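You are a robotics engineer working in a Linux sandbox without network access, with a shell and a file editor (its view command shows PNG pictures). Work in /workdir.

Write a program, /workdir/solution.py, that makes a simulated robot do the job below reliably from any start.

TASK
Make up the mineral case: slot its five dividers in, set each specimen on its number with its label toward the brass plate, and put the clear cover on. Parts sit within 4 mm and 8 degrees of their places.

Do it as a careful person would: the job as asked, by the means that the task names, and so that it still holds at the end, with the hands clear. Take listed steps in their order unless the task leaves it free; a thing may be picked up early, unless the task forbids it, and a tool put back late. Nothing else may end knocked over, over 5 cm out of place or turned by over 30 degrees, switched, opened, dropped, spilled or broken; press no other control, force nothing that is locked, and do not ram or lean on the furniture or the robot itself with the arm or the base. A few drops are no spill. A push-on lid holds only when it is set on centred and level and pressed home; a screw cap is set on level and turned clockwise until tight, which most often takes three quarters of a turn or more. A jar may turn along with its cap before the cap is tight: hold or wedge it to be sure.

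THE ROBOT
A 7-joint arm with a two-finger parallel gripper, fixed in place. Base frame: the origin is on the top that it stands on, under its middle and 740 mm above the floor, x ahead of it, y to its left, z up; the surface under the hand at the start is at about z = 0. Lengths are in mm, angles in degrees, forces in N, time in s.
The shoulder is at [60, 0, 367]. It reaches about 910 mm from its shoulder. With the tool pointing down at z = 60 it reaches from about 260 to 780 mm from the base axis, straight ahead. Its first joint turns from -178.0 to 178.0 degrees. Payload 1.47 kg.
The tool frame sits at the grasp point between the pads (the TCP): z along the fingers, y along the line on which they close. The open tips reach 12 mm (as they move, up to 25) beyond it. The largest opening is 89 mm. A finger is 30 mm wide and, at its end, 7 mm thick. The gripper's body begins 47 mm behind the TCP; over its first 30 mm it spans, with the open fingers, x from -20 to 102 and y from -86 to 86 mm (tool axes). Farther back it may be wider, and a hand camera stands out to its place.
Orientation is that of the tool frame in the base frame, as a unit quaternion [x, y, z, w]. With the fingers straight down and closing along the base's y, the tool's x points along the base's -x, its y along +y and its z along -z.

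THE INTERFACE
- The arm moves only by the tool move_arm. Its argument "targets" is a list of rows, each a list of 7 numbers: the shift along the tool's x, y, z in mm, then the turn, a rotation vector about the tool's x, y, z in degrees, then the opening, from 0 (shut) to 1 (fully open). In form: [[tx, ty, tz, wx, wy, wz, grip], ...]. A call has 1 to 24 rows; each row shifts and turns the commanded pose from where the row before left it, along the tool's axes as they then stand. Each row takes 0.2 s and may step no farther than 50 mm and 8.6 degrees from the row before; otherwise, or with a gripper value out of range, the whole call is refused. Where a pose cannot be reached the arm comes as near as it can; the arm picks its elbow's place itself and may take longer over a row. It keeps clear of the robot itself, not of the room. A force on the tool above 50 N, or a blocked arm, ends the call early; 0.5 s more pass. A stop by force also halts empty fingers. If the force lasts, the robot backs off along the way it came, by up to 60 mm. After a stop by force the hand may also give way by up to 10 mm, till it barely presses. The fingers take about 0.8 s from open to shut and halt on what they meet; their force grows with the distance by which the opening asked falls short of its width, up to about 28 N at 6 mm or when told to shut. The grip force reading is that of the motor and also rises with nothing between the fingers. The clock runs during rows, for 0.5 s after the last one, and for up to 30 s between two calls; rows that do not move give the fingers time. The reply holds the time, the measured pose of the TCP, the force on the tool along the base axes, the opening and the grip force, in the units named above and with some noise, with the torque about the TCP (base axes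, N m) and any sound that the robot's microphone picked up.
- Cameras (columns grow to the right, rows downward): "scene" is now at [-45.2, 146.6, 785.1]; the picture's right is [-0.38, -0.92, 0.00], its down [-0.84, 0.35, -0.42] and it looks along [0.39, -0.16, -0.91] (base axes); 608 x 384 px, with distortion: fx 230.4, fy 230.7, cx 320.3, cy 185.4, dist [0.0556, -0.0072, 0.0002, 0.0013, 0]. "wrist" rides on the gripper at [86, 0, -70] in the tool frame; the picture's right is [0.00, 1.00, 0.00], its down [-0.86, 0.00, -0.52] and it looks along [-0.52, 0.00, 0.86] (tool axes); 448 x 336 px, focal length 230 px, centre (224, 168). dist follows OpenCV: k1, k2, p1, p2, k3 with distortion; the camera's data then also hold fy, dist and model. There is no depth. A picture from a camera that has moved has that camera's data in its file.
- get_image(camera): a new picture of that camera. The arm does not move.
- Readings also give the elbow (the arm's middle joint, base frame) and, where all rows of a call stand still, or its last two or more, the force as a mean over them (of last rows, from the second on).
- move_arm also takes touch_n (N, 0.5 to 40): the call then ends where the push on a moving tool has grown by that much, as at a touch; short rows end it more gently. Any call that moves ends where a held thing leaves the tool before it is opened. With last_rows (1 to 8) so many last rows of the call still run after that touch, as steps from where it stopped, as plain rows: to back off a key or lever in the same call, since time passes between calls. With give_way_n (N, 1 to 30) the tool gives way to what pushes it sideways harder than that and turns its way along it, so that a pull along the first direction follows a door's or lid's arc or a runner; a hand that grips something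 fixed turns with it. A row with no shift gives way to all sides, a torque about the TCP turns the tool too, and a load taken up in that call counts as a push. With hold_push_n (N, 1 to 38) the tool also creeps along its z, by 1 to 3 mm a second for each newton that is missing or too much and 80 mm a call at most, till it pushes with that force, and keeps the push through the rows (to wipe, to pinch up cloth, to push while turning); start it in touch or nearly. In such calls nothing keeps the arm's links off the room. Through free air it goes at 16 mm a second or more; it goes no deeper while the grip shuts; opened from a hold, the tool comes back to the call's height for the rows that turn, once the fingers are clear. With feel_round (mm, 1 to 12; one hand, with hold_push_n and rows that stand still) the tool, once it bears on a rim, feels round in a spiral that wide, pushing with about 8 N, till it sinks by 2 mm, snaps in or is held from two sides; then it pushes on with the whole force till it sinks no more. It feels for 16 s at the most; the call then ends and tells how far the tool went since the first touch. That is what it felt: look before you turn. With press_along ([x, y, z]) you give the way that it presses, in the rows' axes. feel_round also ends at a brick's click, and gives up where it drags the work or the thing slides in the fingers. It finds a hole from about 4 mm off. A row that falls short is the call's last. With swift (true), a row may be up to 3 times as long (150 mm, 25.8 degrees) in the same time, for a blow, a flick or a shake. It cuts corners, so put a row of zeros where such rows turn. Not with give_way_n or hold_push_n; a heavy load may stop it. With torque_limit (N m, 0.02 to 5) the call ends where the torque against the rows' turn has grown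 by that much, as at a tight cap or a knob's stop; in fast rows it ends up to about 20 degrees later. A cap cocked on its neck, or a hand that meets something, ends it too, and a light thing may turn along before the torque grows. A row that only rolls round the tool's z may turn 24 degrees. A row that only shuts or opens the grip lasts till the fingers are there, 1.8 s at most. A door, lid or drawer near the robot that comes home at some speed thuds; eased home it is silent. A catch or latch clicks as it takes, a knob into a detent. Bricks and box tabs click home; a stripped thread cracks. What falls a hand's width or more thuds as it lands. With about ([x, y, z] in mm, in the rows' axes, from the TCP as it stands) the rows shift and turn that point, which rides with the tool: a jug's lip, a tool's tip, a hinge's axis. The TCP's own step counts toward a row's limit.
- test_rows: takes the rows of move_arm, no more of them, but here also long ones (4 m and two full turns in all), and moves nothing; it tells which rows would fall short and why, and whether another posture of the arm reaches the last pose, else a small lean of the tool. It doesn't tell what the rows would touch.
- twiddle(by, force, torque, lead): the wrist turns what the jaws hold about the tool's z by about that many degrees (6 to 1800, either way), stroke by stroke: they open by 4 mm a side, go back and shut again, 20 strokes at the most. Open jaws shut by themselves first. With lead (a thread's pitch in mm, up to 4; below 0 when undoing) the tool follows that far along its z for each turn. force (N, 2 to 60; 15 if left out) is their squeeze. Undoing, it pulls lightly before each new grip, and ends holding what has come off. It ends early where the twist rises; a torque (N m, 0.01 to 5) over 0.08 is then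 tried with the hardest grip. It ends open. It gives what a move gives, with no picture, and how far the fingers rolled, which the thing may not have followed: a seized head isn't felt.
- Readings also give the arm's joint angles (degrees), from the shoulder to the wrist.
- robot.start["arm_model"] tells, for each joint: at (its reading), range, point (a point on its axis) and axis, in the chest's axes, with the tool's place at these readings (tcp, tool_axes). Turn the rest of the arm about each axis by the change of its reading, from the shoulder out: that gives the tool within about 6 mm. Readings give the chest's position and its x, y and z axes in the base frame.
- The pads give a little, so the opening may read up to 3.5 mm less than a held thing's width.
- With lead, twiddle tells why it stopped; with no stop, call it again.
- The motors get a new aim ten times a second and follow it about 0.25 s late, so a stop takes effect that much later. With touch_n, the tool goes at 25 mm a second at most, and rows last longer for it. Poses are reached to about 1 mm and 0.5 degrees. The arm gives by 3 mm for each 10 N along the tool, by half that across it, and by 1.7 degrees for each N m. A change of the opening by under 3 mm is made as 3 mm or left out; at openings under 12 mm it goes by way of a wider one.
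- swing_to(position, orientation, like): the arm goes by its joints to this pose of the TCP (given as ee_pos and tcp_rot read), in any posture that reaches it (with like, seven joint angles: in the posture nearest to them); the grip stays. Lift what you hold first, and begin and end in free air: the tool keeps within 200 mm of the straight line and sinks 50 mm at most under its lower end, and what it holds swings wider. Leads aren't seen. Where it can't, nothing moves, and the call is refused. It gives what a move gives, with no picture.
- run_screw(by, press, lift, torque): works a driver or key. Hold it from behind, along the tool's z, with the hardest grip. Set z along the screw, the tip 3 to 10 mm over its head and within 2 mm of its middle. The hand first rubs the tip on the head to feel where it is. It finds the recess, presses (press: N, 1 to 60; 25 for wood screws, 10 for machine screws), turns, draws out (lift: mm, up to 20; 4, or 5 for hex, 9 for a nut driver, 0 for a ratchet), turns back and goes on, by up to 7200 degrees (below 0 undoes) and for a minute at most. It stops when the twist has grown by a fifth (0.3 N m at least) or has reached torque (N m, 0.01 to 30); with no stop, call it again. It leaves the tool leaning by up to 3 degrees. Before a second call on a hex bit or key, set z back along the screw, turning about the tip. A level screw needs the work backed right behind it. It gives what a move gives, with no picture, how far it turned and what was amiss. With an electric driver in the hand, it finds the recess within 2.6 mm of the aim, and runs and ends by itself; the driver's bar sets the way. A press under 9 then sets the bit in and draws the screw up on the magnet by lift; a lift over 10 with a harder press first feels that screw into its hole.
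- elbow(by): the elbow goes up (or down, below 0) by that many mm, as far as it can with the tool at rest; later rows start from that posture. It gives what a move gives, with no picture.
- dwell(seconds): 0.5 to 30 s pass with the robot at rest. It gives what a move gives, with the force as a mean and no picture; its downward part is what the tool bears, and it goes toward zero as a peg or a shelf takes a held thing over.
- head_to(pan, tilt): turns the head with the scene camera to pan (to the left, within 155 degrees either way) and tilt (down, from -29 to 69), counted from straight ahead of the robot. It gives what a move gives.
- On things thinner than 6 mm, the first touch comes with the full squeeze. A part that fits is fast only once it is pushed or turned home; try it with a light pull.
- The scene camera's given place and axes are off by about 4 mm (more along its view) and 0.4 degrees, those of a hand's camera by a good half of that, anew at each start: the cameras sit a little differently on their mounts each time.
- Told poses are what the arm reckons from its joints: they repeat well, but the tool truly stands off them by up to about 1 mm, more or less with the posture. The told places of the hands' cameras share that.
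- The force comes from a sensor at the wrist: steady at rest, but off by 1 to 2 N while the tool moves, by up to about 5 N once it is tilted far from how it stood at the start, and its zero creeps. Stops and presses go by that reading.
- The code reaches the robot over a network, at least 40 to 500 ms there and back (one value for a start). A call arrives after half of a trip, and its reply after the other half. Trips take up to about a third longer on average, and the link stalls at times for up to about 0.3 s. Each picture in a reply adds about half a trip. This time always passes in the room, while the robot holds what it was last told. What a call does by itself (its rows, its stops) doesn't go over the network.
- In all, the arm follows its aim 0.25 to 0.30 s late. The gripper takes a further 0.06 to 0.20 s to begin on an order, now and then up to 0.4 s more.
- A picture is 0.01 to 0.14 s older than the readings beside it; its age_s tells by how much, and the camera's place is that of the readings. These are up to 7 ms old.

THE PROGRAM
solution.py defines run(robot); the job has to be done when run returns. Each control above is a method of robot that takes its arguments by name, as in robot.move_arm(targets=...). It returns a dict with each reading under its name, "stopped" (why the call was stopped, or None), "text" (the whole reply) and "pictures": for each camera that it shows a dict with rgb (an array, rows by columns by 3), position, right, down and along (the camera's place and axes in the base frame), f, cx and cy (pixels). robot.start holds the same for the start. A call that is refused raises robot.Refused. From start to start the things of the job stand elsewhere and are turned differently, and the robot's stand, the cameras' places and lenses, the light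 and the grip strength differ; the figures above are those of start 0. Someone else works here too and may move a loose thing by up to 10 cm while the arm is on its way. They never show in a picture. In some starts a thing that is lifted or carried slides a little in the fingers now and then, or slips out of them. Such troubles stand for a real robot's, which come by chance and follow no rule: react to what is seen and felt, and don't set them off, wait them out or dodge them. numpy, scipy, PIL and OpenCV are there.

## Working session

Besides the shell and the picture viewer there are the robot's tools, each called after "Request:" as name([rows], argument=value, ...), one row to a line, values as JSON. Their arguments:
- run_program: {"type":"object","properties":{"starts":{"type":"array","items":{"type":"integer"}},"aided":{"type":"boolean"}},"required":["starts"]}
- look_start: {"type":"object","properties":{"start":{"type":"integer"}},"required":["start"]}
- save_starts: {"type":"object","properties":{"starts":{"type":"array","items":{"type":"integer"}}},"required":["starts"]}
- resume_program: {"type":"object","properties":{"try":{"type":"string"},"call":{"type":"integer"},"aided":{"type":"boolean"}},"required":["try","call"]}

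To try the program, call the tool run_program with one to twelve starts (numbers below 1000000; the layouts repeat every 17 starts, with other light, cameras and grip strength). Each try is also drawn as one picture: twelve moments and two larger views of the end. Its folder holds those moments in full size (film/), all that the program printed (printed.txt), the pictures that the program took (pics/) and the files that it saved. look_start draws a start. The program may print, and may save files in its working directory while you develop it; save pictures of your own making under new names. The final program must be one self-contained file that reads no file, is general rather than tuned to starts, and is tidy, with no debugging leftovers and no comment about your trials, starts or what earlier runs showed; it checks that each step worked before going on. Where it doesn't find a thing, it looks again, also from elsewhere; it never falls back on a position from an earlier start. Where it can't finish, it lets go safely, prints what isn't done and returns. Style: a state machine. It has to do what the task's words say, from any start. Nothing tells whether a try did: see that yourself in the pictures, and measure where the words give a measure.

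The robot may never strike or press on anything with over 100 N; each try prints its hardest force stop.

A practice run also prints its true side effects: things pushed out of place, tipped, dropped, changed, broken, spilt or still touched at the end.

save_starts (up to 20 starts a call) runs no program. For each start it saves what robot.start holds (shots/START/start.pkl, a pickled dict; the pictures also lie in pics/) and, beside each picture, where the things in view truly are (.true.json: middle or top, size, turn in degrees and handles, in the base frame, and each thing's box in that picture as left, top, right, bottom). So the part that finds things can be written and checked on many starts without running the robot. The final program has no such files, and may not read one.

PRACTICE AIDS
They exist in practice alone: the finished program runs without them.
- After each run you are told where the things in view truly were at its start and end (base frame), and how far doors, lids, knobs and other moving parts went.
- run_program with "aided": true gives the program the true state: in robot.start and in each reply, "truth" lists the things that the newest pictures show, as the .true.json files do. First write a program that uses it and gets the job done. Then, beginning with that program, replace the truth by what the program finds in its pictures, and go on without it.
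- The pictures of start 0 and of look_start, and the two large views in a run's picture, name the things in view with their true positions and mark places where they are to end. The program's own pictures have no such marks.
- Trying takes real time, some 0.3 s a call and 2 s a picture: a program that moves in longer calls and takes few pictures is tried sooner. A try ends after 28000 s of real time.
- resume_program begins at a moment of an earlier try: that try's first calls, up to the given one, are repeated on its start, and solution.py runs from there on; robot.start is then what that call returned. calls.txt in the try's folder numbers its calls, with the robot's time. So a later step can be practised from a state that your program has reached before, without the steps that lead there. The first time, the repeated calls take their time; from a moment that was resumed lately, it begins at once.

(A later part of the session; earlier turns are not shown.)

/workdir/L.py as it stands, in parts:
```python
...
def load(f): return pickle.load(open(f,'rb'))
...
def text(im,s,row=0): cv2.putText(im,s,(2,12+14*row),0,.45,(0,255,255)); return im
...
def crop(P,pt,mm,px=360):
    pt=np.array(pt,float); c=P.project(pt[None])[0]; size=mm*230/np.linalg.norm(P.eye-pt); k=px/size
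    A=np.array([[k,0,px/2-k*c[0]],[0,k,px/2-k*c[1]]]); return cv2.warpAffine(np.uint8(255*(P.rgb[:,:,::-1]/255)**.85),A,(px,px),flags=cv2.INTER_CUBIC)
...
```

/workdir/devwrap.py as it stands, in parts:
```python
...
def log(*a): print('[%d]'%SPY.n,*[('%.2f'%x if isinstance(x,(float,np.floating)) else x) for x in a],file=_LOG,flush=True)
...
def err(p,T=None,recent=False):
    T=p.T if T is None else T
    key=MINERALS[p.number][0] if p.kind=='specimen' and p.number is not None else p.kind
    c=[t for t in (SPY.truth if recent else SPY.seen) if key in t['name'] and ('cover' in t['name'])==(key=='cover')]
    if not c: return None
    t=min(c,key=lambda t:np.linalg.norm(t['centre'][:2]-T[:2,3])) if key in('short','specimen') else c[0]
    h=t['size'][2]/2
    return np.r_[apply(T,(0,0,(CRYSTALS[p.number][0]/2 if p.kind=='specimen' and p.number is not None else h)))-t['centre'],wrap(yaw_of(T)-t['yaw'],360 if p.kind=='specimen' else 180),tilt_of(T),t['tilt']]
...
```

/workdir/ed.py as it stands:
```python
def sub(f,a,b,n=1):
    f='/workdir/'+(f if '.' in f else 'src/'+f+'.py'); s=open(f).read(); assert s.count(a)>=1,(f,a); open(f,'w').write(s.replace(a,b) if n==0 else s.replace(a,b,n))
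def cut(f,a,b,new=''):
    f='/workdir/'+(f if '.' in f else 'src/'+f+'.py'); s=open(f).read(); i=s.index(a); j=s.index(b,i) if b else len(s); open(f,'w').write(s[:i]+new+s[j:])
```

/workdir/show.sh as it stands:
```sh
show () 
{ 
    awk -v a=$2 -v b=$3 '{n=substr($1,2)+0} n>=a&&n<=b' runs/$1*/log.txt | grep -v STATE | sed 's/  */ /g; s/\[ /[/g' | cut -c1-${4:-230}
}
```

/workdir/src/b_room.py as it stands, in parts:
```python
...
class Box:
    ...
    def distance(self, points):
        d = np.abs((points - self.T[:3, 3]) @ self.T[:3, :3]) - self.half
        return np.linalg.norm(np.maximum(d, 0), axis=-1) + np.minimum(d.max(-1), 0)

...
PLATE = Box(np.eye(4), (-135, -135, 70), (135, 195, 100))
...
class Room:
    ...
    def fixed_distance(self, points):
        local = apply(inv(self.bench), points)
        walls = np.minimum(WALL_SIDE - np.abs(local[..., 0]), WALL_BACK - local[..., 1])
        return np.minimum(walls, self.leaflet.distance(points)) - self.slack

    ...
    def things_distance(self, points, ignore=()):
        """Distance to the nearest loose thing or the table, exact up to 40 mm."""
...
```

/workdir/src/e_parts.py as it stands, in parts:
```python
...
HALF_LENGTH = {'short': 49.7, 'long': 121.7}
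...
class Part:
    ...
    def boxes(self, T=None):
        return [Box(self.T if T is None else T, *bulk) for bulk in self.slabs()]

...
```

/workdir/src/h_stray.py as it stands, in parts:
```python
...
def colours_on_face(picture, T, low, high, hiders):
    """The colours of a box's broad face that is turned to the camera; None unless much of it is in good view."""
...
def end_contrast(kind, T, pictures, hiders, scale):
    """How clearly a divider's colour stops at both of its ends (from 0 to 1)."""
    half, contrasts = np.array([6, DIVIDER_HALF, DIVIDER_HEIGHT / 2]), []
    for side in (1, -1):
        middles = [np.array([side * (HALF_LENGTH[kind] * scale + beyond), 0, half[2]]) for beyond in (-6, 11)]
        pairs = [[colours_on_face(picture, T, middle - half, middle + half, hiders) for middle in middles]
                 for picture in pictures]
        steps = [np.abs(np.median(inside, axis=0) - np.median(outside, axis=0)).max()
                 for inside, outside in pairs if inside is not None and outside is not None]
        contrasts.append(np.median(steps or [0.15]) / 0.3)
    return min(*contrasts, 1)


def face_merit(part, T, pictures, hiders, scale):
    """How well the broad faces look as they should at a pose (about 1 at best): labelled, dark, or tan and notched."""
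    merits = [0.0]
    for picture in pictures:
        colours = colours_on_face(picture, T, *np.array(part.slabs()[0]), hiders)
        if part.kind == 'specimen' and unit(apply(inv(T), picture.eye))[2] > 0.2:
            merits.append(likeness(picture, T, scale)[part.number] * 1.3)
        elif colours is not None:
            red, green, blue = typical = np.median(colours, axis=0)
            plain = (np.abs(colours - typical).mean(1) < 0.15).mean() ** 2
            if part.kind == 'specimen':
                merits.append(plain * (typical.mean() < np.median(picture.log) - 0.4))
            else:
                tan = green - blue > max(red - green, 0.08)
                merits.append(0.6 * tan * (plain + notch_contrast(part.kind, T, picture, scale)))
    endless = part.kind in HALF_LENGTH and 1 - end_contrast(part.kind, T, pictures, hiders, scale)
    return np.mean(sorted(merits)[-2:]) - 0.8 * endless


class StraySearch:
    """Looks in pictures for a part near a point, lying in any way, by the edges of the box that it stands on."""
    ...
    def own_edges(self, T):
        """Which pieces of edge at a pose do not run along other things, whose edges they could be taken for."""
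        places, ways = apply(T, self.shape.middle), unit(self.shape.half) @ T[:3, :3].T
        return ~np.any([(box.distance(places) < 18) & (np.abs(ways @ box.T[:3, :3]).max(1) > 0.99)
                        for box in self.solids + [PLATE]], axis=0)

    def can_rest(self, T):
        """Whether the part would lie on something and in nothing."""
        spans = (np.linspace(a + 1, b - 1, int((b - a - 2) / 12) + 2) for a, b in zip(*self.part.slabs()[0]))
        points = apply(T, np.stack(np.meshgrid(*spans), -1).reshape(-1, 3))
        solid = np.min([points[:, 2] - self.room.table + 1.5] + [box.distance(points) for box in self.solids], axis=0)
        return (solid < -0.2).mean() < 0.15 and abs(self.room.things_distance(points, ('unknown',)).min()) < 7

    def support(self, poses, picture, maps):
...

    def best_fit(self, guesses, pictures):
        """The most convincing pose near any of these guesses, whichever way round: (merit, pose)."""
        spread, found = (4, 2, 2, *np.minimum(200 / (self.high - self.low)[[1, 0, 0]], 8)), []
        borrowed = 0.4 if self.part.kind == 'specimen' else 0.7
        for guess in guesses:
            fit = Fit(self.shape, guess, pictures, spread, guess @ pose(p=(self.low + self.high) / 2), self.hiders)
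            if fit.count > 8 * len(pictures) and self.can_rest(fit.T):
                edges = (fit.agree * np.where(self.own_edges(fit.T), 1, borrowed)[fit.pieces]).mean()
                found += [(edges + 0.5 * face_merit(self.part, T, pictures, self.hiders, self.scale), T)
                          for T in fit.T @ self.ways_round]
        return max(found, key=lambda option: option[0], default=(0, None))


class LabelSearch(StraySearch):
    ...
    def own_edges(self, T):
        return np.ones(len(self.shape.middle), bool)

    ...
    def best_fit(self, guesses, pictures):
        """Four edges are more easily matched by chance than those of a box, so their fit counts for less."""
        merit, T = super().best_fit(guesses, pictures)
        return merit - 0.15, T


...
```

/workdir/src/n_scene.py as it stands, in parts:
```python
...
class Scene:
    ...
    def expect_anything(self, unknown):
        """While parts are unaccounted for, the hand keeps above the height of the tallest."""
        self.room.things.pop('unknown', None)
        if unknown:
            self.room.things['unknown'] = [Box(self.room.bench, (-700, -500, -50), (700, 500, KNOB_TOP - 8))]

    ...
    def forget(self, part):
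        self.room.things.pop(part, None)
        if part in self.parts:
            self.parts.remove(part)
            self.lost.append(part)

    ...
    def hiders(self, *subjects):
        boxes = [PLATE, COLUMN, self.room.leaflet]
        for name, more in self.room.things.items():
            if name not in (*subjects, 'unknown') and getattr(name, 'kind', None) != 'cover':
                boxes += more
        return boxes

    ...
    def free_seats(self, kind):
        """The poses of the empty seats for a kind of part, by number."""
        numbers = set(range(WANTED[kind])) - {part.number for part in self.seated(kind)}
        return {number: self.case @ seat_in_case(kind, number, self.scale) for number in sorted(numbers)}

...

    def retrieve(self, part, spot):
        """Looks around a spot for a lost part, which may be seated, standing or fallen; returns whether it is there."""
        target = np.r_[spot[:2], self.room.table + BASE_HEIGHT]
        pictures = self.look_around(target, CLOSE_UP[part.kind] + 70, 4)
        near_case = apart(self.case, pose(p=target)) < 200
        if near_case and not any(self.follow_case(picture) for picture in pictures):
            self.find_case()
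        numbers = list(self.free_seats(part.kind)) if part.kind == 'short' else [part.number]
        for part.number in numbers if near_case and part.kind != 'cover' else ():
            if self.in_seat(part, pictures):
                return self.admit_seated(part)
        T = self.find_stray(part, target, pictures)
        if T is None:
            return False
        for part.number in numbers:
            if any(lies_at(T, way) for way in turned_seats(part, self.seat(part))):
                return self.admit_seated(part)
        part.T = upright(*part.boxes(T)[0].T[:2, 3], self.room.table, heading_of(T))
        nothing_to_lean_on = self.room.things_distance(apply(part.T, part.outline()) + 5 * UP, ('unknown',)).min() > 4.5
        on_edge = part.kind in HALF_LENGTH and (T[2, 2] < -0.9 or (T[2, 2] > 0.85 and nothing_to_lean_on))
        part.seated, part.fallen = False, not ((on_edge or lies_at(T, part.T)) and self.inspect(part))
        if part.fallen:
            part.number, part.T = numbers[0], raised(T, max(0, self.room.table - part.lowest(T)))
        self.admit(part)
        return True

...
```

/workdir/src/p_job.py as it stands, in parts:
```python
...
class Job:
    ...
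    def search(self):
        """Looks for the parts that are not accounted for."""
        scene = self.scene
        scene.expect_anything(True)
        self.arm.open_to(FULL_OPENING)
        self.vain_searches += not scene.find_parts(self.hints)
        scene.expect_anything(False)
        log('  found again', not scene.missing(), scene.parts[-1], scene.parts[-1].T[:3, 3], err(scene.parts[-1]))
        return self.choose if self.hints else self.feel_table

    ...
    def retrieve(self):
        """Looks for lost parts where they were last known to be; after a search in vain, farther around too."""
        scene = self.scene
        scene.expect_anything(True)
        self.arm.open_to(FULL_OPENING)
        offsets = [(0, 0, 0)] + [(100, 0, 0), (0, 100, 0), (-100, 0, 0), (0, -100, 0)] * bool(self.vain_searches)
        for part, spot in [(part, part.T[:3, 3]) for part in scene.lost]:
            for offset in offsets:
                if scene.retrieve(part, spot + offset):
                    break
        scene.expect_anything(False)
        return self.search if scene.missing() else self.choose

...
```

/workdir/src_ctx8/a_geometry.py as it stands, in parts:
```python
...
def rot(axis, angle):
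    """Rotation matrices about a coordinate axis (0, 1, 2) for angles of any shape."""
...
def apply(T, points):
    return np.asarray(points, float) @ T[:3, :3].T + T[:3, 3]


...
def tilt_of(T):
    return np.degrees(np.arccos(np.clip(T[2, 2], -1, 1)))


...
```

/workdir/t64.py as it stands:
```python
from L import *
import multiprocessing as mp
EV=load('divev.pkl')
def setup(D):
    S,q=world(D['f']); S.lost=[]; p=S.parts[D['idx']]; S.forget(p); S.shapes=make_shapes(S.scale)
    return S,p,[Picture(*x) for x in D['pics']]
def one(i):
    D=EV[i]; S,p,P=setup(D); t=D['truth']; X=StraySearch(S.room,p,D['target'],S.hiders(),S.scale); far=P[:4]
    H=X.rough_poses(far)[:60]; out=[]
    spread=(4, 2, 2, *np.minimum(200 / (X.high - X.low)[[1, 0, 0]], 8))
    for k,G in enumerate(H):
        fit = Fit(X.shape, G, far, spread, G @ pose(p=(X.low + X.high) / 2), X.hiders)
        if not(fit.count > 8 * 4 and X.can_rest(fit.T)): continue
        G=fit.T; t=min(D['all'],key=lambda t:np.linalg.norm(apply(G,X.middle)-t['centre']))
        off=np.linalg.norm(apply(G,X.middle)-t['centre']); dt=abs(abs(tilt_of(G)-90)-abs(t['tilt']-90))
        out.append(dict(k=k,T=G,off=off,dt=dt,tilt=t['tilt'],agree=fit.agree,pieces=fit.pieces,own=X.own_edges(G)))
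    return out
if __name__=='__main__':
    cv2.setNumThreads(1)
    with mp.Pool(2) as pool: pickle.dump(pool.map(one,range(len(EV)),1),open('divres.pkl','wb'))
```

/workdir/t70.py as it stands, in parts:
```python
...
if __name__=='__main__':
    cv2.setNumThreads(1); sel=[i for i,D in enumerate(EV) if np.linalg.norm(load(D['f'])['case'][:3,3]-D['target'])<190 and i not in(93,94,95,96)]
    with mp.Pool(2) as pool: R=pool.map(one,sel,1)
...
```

```bash
cd /workdir && cat > e_.py <<'E'
from ed import *
sub('h_stray',"""        contrasts.append(np.median(steps or [0.15]) / 0.3)
    return min(*contrasts, 1)
""","""        contrasts.append(np.median(steps or [0.14]))
    return np.interp(min(contrasts), (0.04, 0.22), (0, 1))
""")
sub('h_stray',"- 0.8 * endless","- endless")
E
python3 e_.py; sed -i "s/if np.linalg.norm(load(D\['f'\])\['case'\]\[:3,3\]-D\['target'\])<190 and i not/if i not/" t70.py; OMP_NUM_THREADS=1 OPENBLAS_NUM_THREADS=1 timeout 575 python3 t70.py
```

```text
187 8 4.0
[(12, (1.11, 1.03, 3, 160)), (19, (0.76, 0.77, 1, 2)), (40, (0.83, 0.82, 1, 0)), (41, (0.91, 0.91, 1, 0)), (43, (0.91, 0.9, 1, 1)), (59, (1.07, 0.88, 0, 2)), (60, (0.83, 0.82, 1, 2)), (70, (1.13, 0.91, 3, 18)), (71, (1.11, 0.9, 3, 18)), (87, (0.8, 0.83, 0, 1)), (90, (0.81, 0.83, 1, 0)), (92, (0.95, 0.91, 1, 0)), (99, (0.89, 0.9, 1, 0)), (105, (0.87, 0.77, 0, 1)), (116, (0.72, 0.71, 96, 91)), (126, (0.87, 0.98, 0, 1)), (160, (0.88, 0.89, 1, 1)), (161, (0.85, 0.88, 1, 1)), (169, (1.01, 0.79, 1, 0)), (170, (0.92, 0.87, 3, 163)), (184, (0.87, 0.87, 0, 0)), (190, (0.91, 0.9, 1, 1))]
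[((0.83, 0.0, 99, 99), 8), ((0.81, 0.8, 212, 19), 149), ((0.79, 0.77, 71, 84), 179), ((0.78, 0.0, 99, 99), 187), ((0.77, 0.22, 80, 5), 138), ((0.77, 0.0, 99, 99), 181), ((0.75, 0.65, 60, 144), 135), ((0.75, 0.0, 99, 99), 178), ((0.75, 0.0, 99, 99), 140), ((0.75, 0.0, 99, 99), 103), ((0.74, 0.79, 68, 84), 141), ((0.74, 0.7, 55, 3), 105), ((0.74, 0.23, 71, 119), 137), ((0.74, 0.0, 99, 99), 119)]
```

```bash
cd /workdir && cat > t69.py <<'E'
from t64 import *
rows=load('divrows.pkl'); ims=[]
for i in (19,43,59,60,87,90,105,169):
    D=EV[i]; S,p,P=setup(D); X=StraySearch(S.room,p,D['target'],S.hiders(),S.scale)
    m,T=X.best_fit([h['T'] for h in rows if h['i']==i and h['off']<4],P)
    C=[colours_on_face(x,T,X.low,X.high,X.hiders) for x in P]; C=np.array([-np.diff(np.median(c,0)) for c in C if c is not None])
    print(i,round(tilt_of(T)),'%.2f end %.2f face %.2f own %.2f'%(m,end_contrast(p.kind,T,P,X.hiders,S.scale),face_merit(p,T,P,X.hiders,S.scale),X.own_edges(T).mean()),C[:,1]-C[:,0])
    ims.append(text(crop(P[-1],apply(T,X.middle),160 if p.kind=='short' else 300,300),'%d %s %d'%(i,D['d'][5:],D['a'])))
cv2.imwrite('view/a.png',np.vstack([np.hstack(ims[:4]),np.hstack(ims[4:])]))
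E
python3 -W ignore t69.py
```

```text
19 88 0.77 end 0.38 face 0.40 own 0.43 [0.11 0.11 0.06 0.14 0.12 0.07 0.07]
43 89 0.91 end 0.56 face 0.57 own 0.93 [0.08 0.07 0.08 0.07 0.07 0.02 0.08]
59 83 0.88 end 0.36 face 0.45 own 1.00 [0.08 0.08 0.09 0.04 0.07 0.07 0.09]
60 96 0.83 end 0.08 face 0.15 own 1.00 [0.1  0.14 0.1  0.08 0.09 0.1  0.1 ]
87 89 0.83 end 0.17 face 0.25 own 0.93 [0.16 0.19 0.13 0.15 0.17 0.17 0.17]
90 89 0.83 end 0.56 face 0.49 own 0.80 [0.14 0.11 0.14 0.14 0.15 0.14 0.13]
105 93 0.78 end 0.00 face 0.06 own 0.97 [0.21 0.23 0.17 0.23 0.22 0.24 0.22]
169 16 0.87 end 1.00 face 0.35 own 1.00 [0.2  0.27 0.1  0.1  0.27]
```

View /workdir/view/a.png

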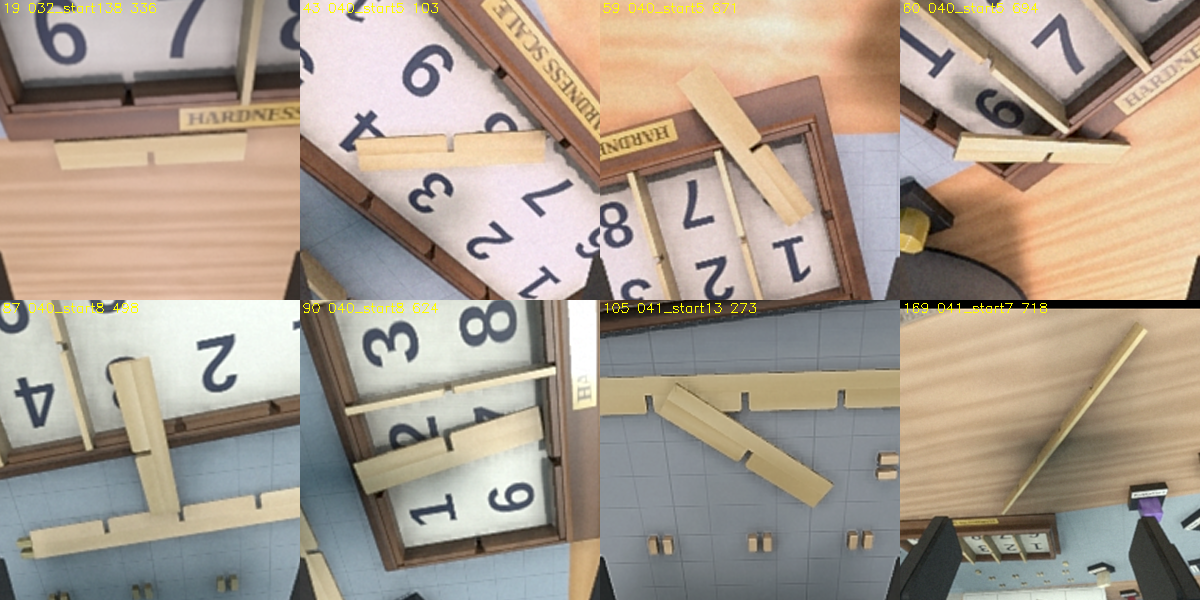

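```bash
cd /workdir && . ./show.sh; show 041_start2 556 598 170 | uniq -w 14 -c; show 041_start2 754 3000 150 | grep -v "^\[[0-9]*\] \(case\|overview\|rejected\)" | uniq -w 14 -c | tail -30
```

```text
      1 [556] NOTE stray a short divider 0.67 (array([172.6, 334.4, 7.1]), 30, array([-4.9, -0.2, 0.9, 0.3, 30.3, 0. ]))
      1 [564] case 0.83 368 [-0.3 -0. 0.1 -0. -0. -0. ] far 0.83 [-0.3 -0. 0.1 -0. -0. -0. ] err [0.5 -0.4 0.5 -0.4]
      4 [564] seat a short divider 4 0.14 140 [-1.3 1.6 0.6 -0. 0. 1.7] perched 0.22 set() err [30. 91.9 -0.1 88.6 0. 0. ]
      1 [564] NOTE stray a short divider 1.02 (array([487.9, 398.6, 12.5]), 126, array([80.8, -1.5, -0.8, -89.6, 126.5, 0. ]))
      1 [578] NOTE stray a short divider 1.26 (array([3.8, 433.5, -1. ]), 0, array([-0.2, -0.4, -0. , -0.1, 0.2, 0. ]))
      1 [583] SETBACK there is no way to take hold of it [6.3 415.3 116.9]
      2 [586] NOTE stray a short divider 0 False
      1 [594] NOTE stray a short divider 0.81 (array([474.5, 396.7, 3.7]), 13, array([72.4, -2.7, 4.4, -89.1, 13.2, 0. ]))
      1 [595] SETBACK there is no way to take hold of it [476.5 498.9 177.2]
      2 [598] NOTE stray a short divider 0 False
      1 [1937] blocked err [-0.3 -0.1 -0.4 0.3 0.1 0. ]
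      1 [1939] hold 0.79 8 [-0.1 -0.1 -0.1 0. -0.1 0. ] slid 0.79 8 [0.2 -0.1 -0.8 0. 0.1 0. ] gap 3.00 err [-0. -1. 0. 0.3 0.1 0. ] then [0.1 -0.9 -0. 0.3 0.
      1 [1942] down [1.4, 1.3] [1.8 1.5 17.9] [0.2 0.4 -0.2] 3.00
      1 [1943] blocked err [-0.2 -0. -0.2 0.6 0.1 0. ]
      1 [1945] hold 0.77 8 [-0.2 -0.1 -0.1 -0. -0.1 0. ] slid 0.78 8 [0.2 -0.1 -0.9 -0. -0.2 0. ] gap 3.00 err [-0.5 -0.2 -0.4 0.4 0.2 0. ] then [-0.3 -0.1 -0
      1 [1948] down [-1.4, -1.3] [-1.6 -1.8 17.8] [-0.6 -0.1 -0.5] 3.00
      1 [1949] blocked err [0.1 -0.2 -0.3 0.6 0.1 0. ]
      1 [1951] hold 0.75 8 [0. -0. -0. -0. -0. 0.] slid 0.75 8 [0.2 -0. -0.6 -0. 0.2 0. ] gap 3.00 err [-0.6 -0.1 0.1 0.4 0.1 0. ] then [-0.6 -0.1 0.1 0.4 0. 
      1 [1954] down [1.4, -1.3] [1.9 -1.9 17.8] [-0.7 0.8 0.5] 3.00
      1 [1955] blocked err [0.2 -0.5 -0.3 0.5 0. 0. ]
      1 [1957] hold 0.77 8 [-0.1 0.1 -0.1 -0. -0.1 -0.1] slid 0.78 8 [0.2 0.1 -0.7 -0. 0. -0.1] gap 3.00 err [-0.2 -0.3 -0.8 0.5 0.1 0. ] then [-0.1 -0.4 -0.8
      1 [1960] down [-1.4, 1.3] [-1.4 1. 17.8] [-0.2 0.1 -0.6] 3.00
      1 [1961] blocked err [-0.2 -0.2 -0.2 0.5 0.1 0. ]
      1 [1963] hold 0.75 8 [-0.1 -0.1 -0.1 -0. -0. 0.1] slid 0.76 8 [0.2 -0.1 -0.9 -0. -0.6 0.1] gap 3.00 err [-0.7 -0.9 0.2 -0. 0.2 0. ] then [-0.6 -0.8 0.1 
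      1 [1966] down [3.6, 0] [3.7 0.2 17.7] [-0.4 0.7 0.3] 3.00
      1 [1967] blocked err [-0.3 -0.7 -0.4 0.6 0.1 0. ]
      1 [1969] hold 0.76 8 [0.1 -0. 0. -0. 0. 0. ] slid 0.76 8 [0.3 -0. -0.5 -0. 0.2 0. ] gap 3.00 err [-0.5 -0.3 -0.4 0.5 0.1 0. ] then [-0.5 -0.3 -0.4 0.5 0
      1 [1972] down [-3.6, 0] [-3.7 -0.4 17.8] [-0.4 0.6 -0.3] 3.00
      1 [1973] blocked err [0. -0.7 -0.3 0.5 0.1 0. ]
      1 [1975] hold 0.74 8 [0. -0.1 -0. -0. -0.1 0. ] slid 0.75 8 [0.3 -0.1 -0.4 -0. -1. 0.1] gap 3.00 err [-0.5 -0.4 0. 0.5 0.1 0. ] then [-0.5 -0.3 0. 0.6 0
      1 [1978] down [0, 2.3] [0. 2.7 17.6] [-0.5 0.5 0.4] 3.00
      1 [1979] blocked err [0.5 0.1 -0.5 0.6 0.2 0. ]
      1 [1981] hold 0.75 8 [-0. 0.1 -0. -0. -0. -0.1] slid 0.76 8 [0.2 0.1 -0.6 -0. 0. -0.1] gap 3.00 err [-0.1 -0.4 0. 0.5 0.1 0. ] then [-0.1 -0.5 0. 0.5 0.
      1 [1984] down [0, -2.3] [-0.2 -3. 17.7] [-0.4 0.5 0.4] 3.00
      1 [1985] blocked err [0.4 -0.2 -0.4 0.5 0.1 0. ]
      1 [1987] hold 0.75 8 [0.1 -0.2 0. -0. 0. 0.1] slid 0.75 8 [0.2 -0.2 -0.4 -0. 0.2 0.1] gap 3.00 err [-0.7 -0.8 -0.4 0.5 0.1 0. ] then [-0.8 -0.7 -0.4 0.6
      1 [1988] it will not go in
      1 [1990] hold 0.75 8 [0.1 -0.2 -0. -0. -0. 0.1] slid 0.76 8 [0.3 -0.2 -0.4 -0. -0.7 0.2] gap 3.00 err [0.2 -0.3 -0.2 -0.3 0.2 0. ] then [0.1 -0.2 -0.2 -
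      1 [1994] down [0, 0] [0.1 -0.6 -0.1] [-0.2 0.4 -0.6] 3.00
      1 [1997] staged 0.72 29 [-0.1 -0.3 -0. 0. 0. -0.4] err [0.2 -0.3 -0.1 -0.4 0. 0. ]
```

```bash
cd /workdir && cat > e_.py <<'E'
from ed import *
sub('h_stray',"""    endless = part.kind in HALF_LENGTH and 1 - end_contrast(part.kind, T, pictures, hiders, scale)
    return np.mean(sorted(merits)[-2:]) - endless
""","""    return np.mean(sorted(merits)[-2:])
""")
sub('h_stray',"tan = green - blue > max(red - green, 0.08)","tan = green - blue > max(red - green - 0.04, 0.06)")
sub('h_stray',"        borrowed = 0.4 if self.part.kind == 'specimen' else 0.7\n","")
sub('h_stray',"""                edges = (fit.agree * np.where(self.own_edges(fit.T), 1, borrowed)[fit.pieces]).mean()
""","""                edges = self.edge_merit(fit, pictures)
""")
sub('h_stray',"""    def best_fit(self, guesses, pictures):
        \"\"\"The most convincing""","""    def edge_merit(self, fit, pictures):
        \"\"\"The share of the edges found. Those along other things count for less, unless a divider's ends are clear.\"\"\"
        own = (fit.agree * self.own_edges(fit.T)[fit.pieces]).mean()
        if self.part.kind == 'specimen':
            return own + 0.4 * (fit.quality - own)
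        ends = end_contrast(self.part.kind, fit.T, pictures, self.hiders, self.scale)
        return own + (0.4 + 0.35 * ends) * (fit.quality - own) - 0.2 * (1 - ends)

    def best_fit(self, guesses, pictures):
        \"\"\"The most convincing""")
sub('h_stray',"for box in self.solids + [PLATE]]","for box in self.solids + [PLATE, self.room.leaflet]]")
sub('h_stray',"""        return (solid < -0.2).mean() < 0.15 and abs(self.room.things_distance(points, ('unknown',)).min()) < 7
""","""        inside = (solid < -0.2) | (self.room.fixed_distance(points) < 1)
        return inside.mean() < 0.15 and abs(self.room.things_distance(points, ('unknown',)).min()) < 7
""")
sub('n_scene',"""        numbers = list(self.free_seats(part.kind)) if""","""        for other in self.knocked_over(target, pictures):
            self.forget(other)
            self.retrieve(other, other.T[:3, 3])
        numbers = list(self.free_seats(part.kind)) if""")
sub('n_scene',"""    def retrieve(self, part, spot):""","""    def knocked_over(self, target, pictures):
        \"\"\"The dividers that stood near a point and that the pictures no longer show there.\"\"\"
        for part in self.parts[:]:
            if part in self.parts and part.kind in HALF_LENGTH and not part.seated and not part.fallen:
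                fit = part.boxes()[0].distance(target) < 110 and self.fit(part, pictures, 2.0)
                log('  neighbour', part, fit and (fit.quality, fit.count, err(part, None, True)))
                if fit and fit.count > 50 and not fit.good:
                    yield part

    def retrieve(self, part, spot):""")
cut('p_job',"        offsets = [(0, 0, 0)] +","        scene.expect_anything(False)\n        return self.search if","""        for part in scene.lost[:]:
            spots = [part.T[:3, 3]]
            if self.vain_searches:
                spots += self.hints + list(spots[0] + 100 * rot(2, np.arange(0, 360, 90))[:, :, 0])
            any(part not in scene.lost or scene.retrieve(part, spot) for spot in spots)
""")
E
python3 e_.py; OMP_NUM_THREADS=1 OPENBLAS_NUM_THREADS=1 timeout 575 python3 t70.py
```

```text
187 7 4.0
[(12, (1.17, 1.03, 3, 160)), (19, (0.87, 0.89, 1, 2)), (40, (0.86, 0.86, 1, 0)), (70, (1.13, 0.91, 3, 18)), (71, (1.11, 0.91, 3, 18)), (116, (0.87, 0.86, 96, 91)), (126, (0.9, 1.02, 0, 1)), (170, (0.92, 0.87, 3, 163))]
[((0.94, 0.92, 55, 3), 105), ((0.89, 0.85, 95, 89), 118), ((0.87, 0.86, 96, 91), 116), ((0.87, 0.85, 95, 90), 117), ((0.86, 0.9, 106, 90), 109), ((0.86, 0.85, 101, 89), 112), ((0.85, 0.88, 99, 89), 115), ((0.85, 0.86, 101, 88), 114), ((0.85, 0.0, 99, 99), 8), ((0.84, 0.83, 212, 19), 149), ((0.83, 0.81, 71, 84), 179), ((0.81, 0.0, 99, 99), 187), ((0.81, 0.0, 99, 99), 181), ((0.79, 0.0, 99, 99), 178)]
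```

```bash
cd /workdir && cat > t69.py <<'E'
from t64 import *
A={0:[],1:[]}
for i,D in enumerate(EV):
    S,p,P=setup(D); R=None
    for o in S.parts:
        if o.kind in HALF_LENGTH and not o.seated and not o.fallen and o.boxes()[0].distance(D['target'])<110:
            f=S.fit(o,P[:4],2.0); A[int(f.good)].append((round(float(f.quality),2),f.count,o.kind,i,D['d'][5:]))
print(len(A[0]),sorted(A[0])[::-1][:30]); print(len(A[1]),sorted(A[1])[:16])
E
python3 -W ignore t69.py
```

```text
24 [(0.35, 276, 'long', 90, '040_start8'), (0.3, 333, 'long', 115, '041_start13'), (0.3, 302, 'long', 180, '041_start9'), (0.27, 301, 'long', 109, '041_start13'), (0.26, 288, 'long', 171, '041_start9'), (0.26, 278, 'long', 112, '041_start13'), (0.25, 348, 'long', 174, '041_start9'), (0.25, 340, 'long', 127, '041_start2'), (0.24, 342, 'long', 116, '041_start13'), (0.23, 330, 'long', 105, '041_start13'), (0.23, 306, 'long', 172, '041_start9'), (0.23, 282, 'long', 114, '041_start13'), (0.21, 327, 'long', 84, '040_start8'), (0.2, 312, 'long', 15, '032_start138'), (0.18, 285, 'long', 18, '032_start138'), (0.17, 285, 'long', 87, '040_start8'), (0.13, 339, 'long', 93, '040_start8'), (0.12, 310, 'long', 96, '040_start8'), (0.12, 308, 'long', 95, '040_start8'), (0.12, 145, 'short', 127, '041_start2'), (0.11, 304, 'long', 94, '040_start8'), (0.1, 309, 'long', 118, '041_start13'), (0.1, 167, 'short', 129, '041_start2'), (0.09, 293, 'long', 117, '041_start13')]
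43 [(0.52, 312, 'long', 26, '035_start131'), (0.59, 151, 'short', 79, '040_start8'), (0.59, 165, 'short', 15, '032_start138'), (0.59, 322, 'long', 165, '041_start7'), (0.6, 287, 'long', 161, '041_start7'), (0.61, 160, 'short', 26, '035_start131'), (0.61, 164, 'short', 26, '035_start131'), (0.62, 288, 'long', 130, '041_start4'), (0.62, 298, 'long', 48, '040_start5'), (0.63, 239, 'long', 99, '041_start12'), (0.64, 140, 'short', 89, '040_start8'), (0.65, 215, 'long', 97, '041_start12'), (0.65, 320, 'long', 49, '040_start5'), (0.66, 168, 'short', 153, '041_start7'), (0.66, 287, 'long', 51, '040_start5'), (0.67, 167, 'short', 153, '041_start7')]
```

```bash
cd /workdir && ls && wc -l src/*.py && cat bd3.sh bd.sh build.py
```

```text
D.py
E.py
L.py
Q.pkl
bd.sh
bd3.sh
build.py
cal.pkl
collect.py
devwrap.py
divev.pkl
divres.pkl
divrows.pkl
dropper.py
dropper2.py
dropper3.py
e_.py
ed.py
ev.py
ev.sh
events.pkl
fallen0.pkl
fallen1.pkl
final_037.py
holds.py
kin_check.py
labels.pkl
lint.py
mont.py
montage.py
off.py
percher.py
pics
probe.py
probe2.py
probe3.py
r27.sh
r43.sh
r45.sh
r51.sh
replay.py
runs
runs17.txt
rv.sh
rv2.py
shots
show.sh
solution.py
src
src_ctx3
src_ctx4
src_ctx5
src_ctx6
src_ctx7
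src_ctx8
start0
stop5.py
survey_test.py
t1.py
t10.py
t11.py
t12.py
t13.py
t14.py
t15.py
t16.py
t17.py
t18.py
t19.py
t2.py
t20.py
t21.py
t22.py
t23.py
t24.py
t25.py
t26.py
t27.py
t28.py
t29.py
t3.py
t30.py
t31.py
t32.py
t33.py
t34.py
t35.py
t36.py
t37.py
t38.py
t4.py
t40.py
t41.py
t42.py
t43.py
t44.py
t45.py
t46.py
t47.py
t48.py
t49.py
t5.py
t50.py
t51.py
t52.py
t53.py
t54.py
t55.py
t56.py
t57.py
t58.py
t59.py
t6.py
t60.py
t61.py
t62.py
t63.py
t64.py
t65.py
t66.py
t67.py
t68.py
t69.py
t7.py
t70.py
t8.py
t9.py
tab.py
true0.pkl
true1.pkl
v1.py
v2.py
v3.py
v4.py
v5.py
v6.py
v7.py
view
x.py
   232 src/a_geometry.py
   228 src/b_room.py
   132 src/c_see.py
   137 src/d_fit.py
    32 src/dev.py
   165 src/e_parts.py
   220 src/f_find.py
   337 src/g_plan.py
   252 src/h_stray.py
    63 src/kin.py
    92 src/m_arm.py
   444 src/n_scene.py
   500 src/p_job.py
  2834 total
(echo "_DRAG=$1; _SEED=${2:-0}"; cat dropper3.py)>/tmp/d.py; python3 build.py devwrap.py /tmp/d.py
(echo "_MODE='$1'"; cat dropper2.py)>/tmp/d.py; python3 build.py devwrap.py /tmp/d.py
import glob,sys,base64,re
def lib(extra=()):
    return ''.join(open(f).read() for f in sorted(glob.glob('/workdir/src/[a-z]_*.py')))
if __name__=='__main__':
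    src=lib(); args=sys.argv[1:]
    if args==['final']:
        src=re.sub(r'(?m)^ *log(_\w+)?\(.*\n','',src)
    else:
        res=[a for a in args if a.endswith('.pkl')]
        src+='\n_RESUME=%r\n'%(base64.b64encode(open(res[0],'rb').read()) if res else None)
        for f in args:
            if f.endswith('.py'): src+='\n\n'+open(f).read()
    compile(src,'solution','exec')
    open('/workdir/solution.py','w').write(src)
```

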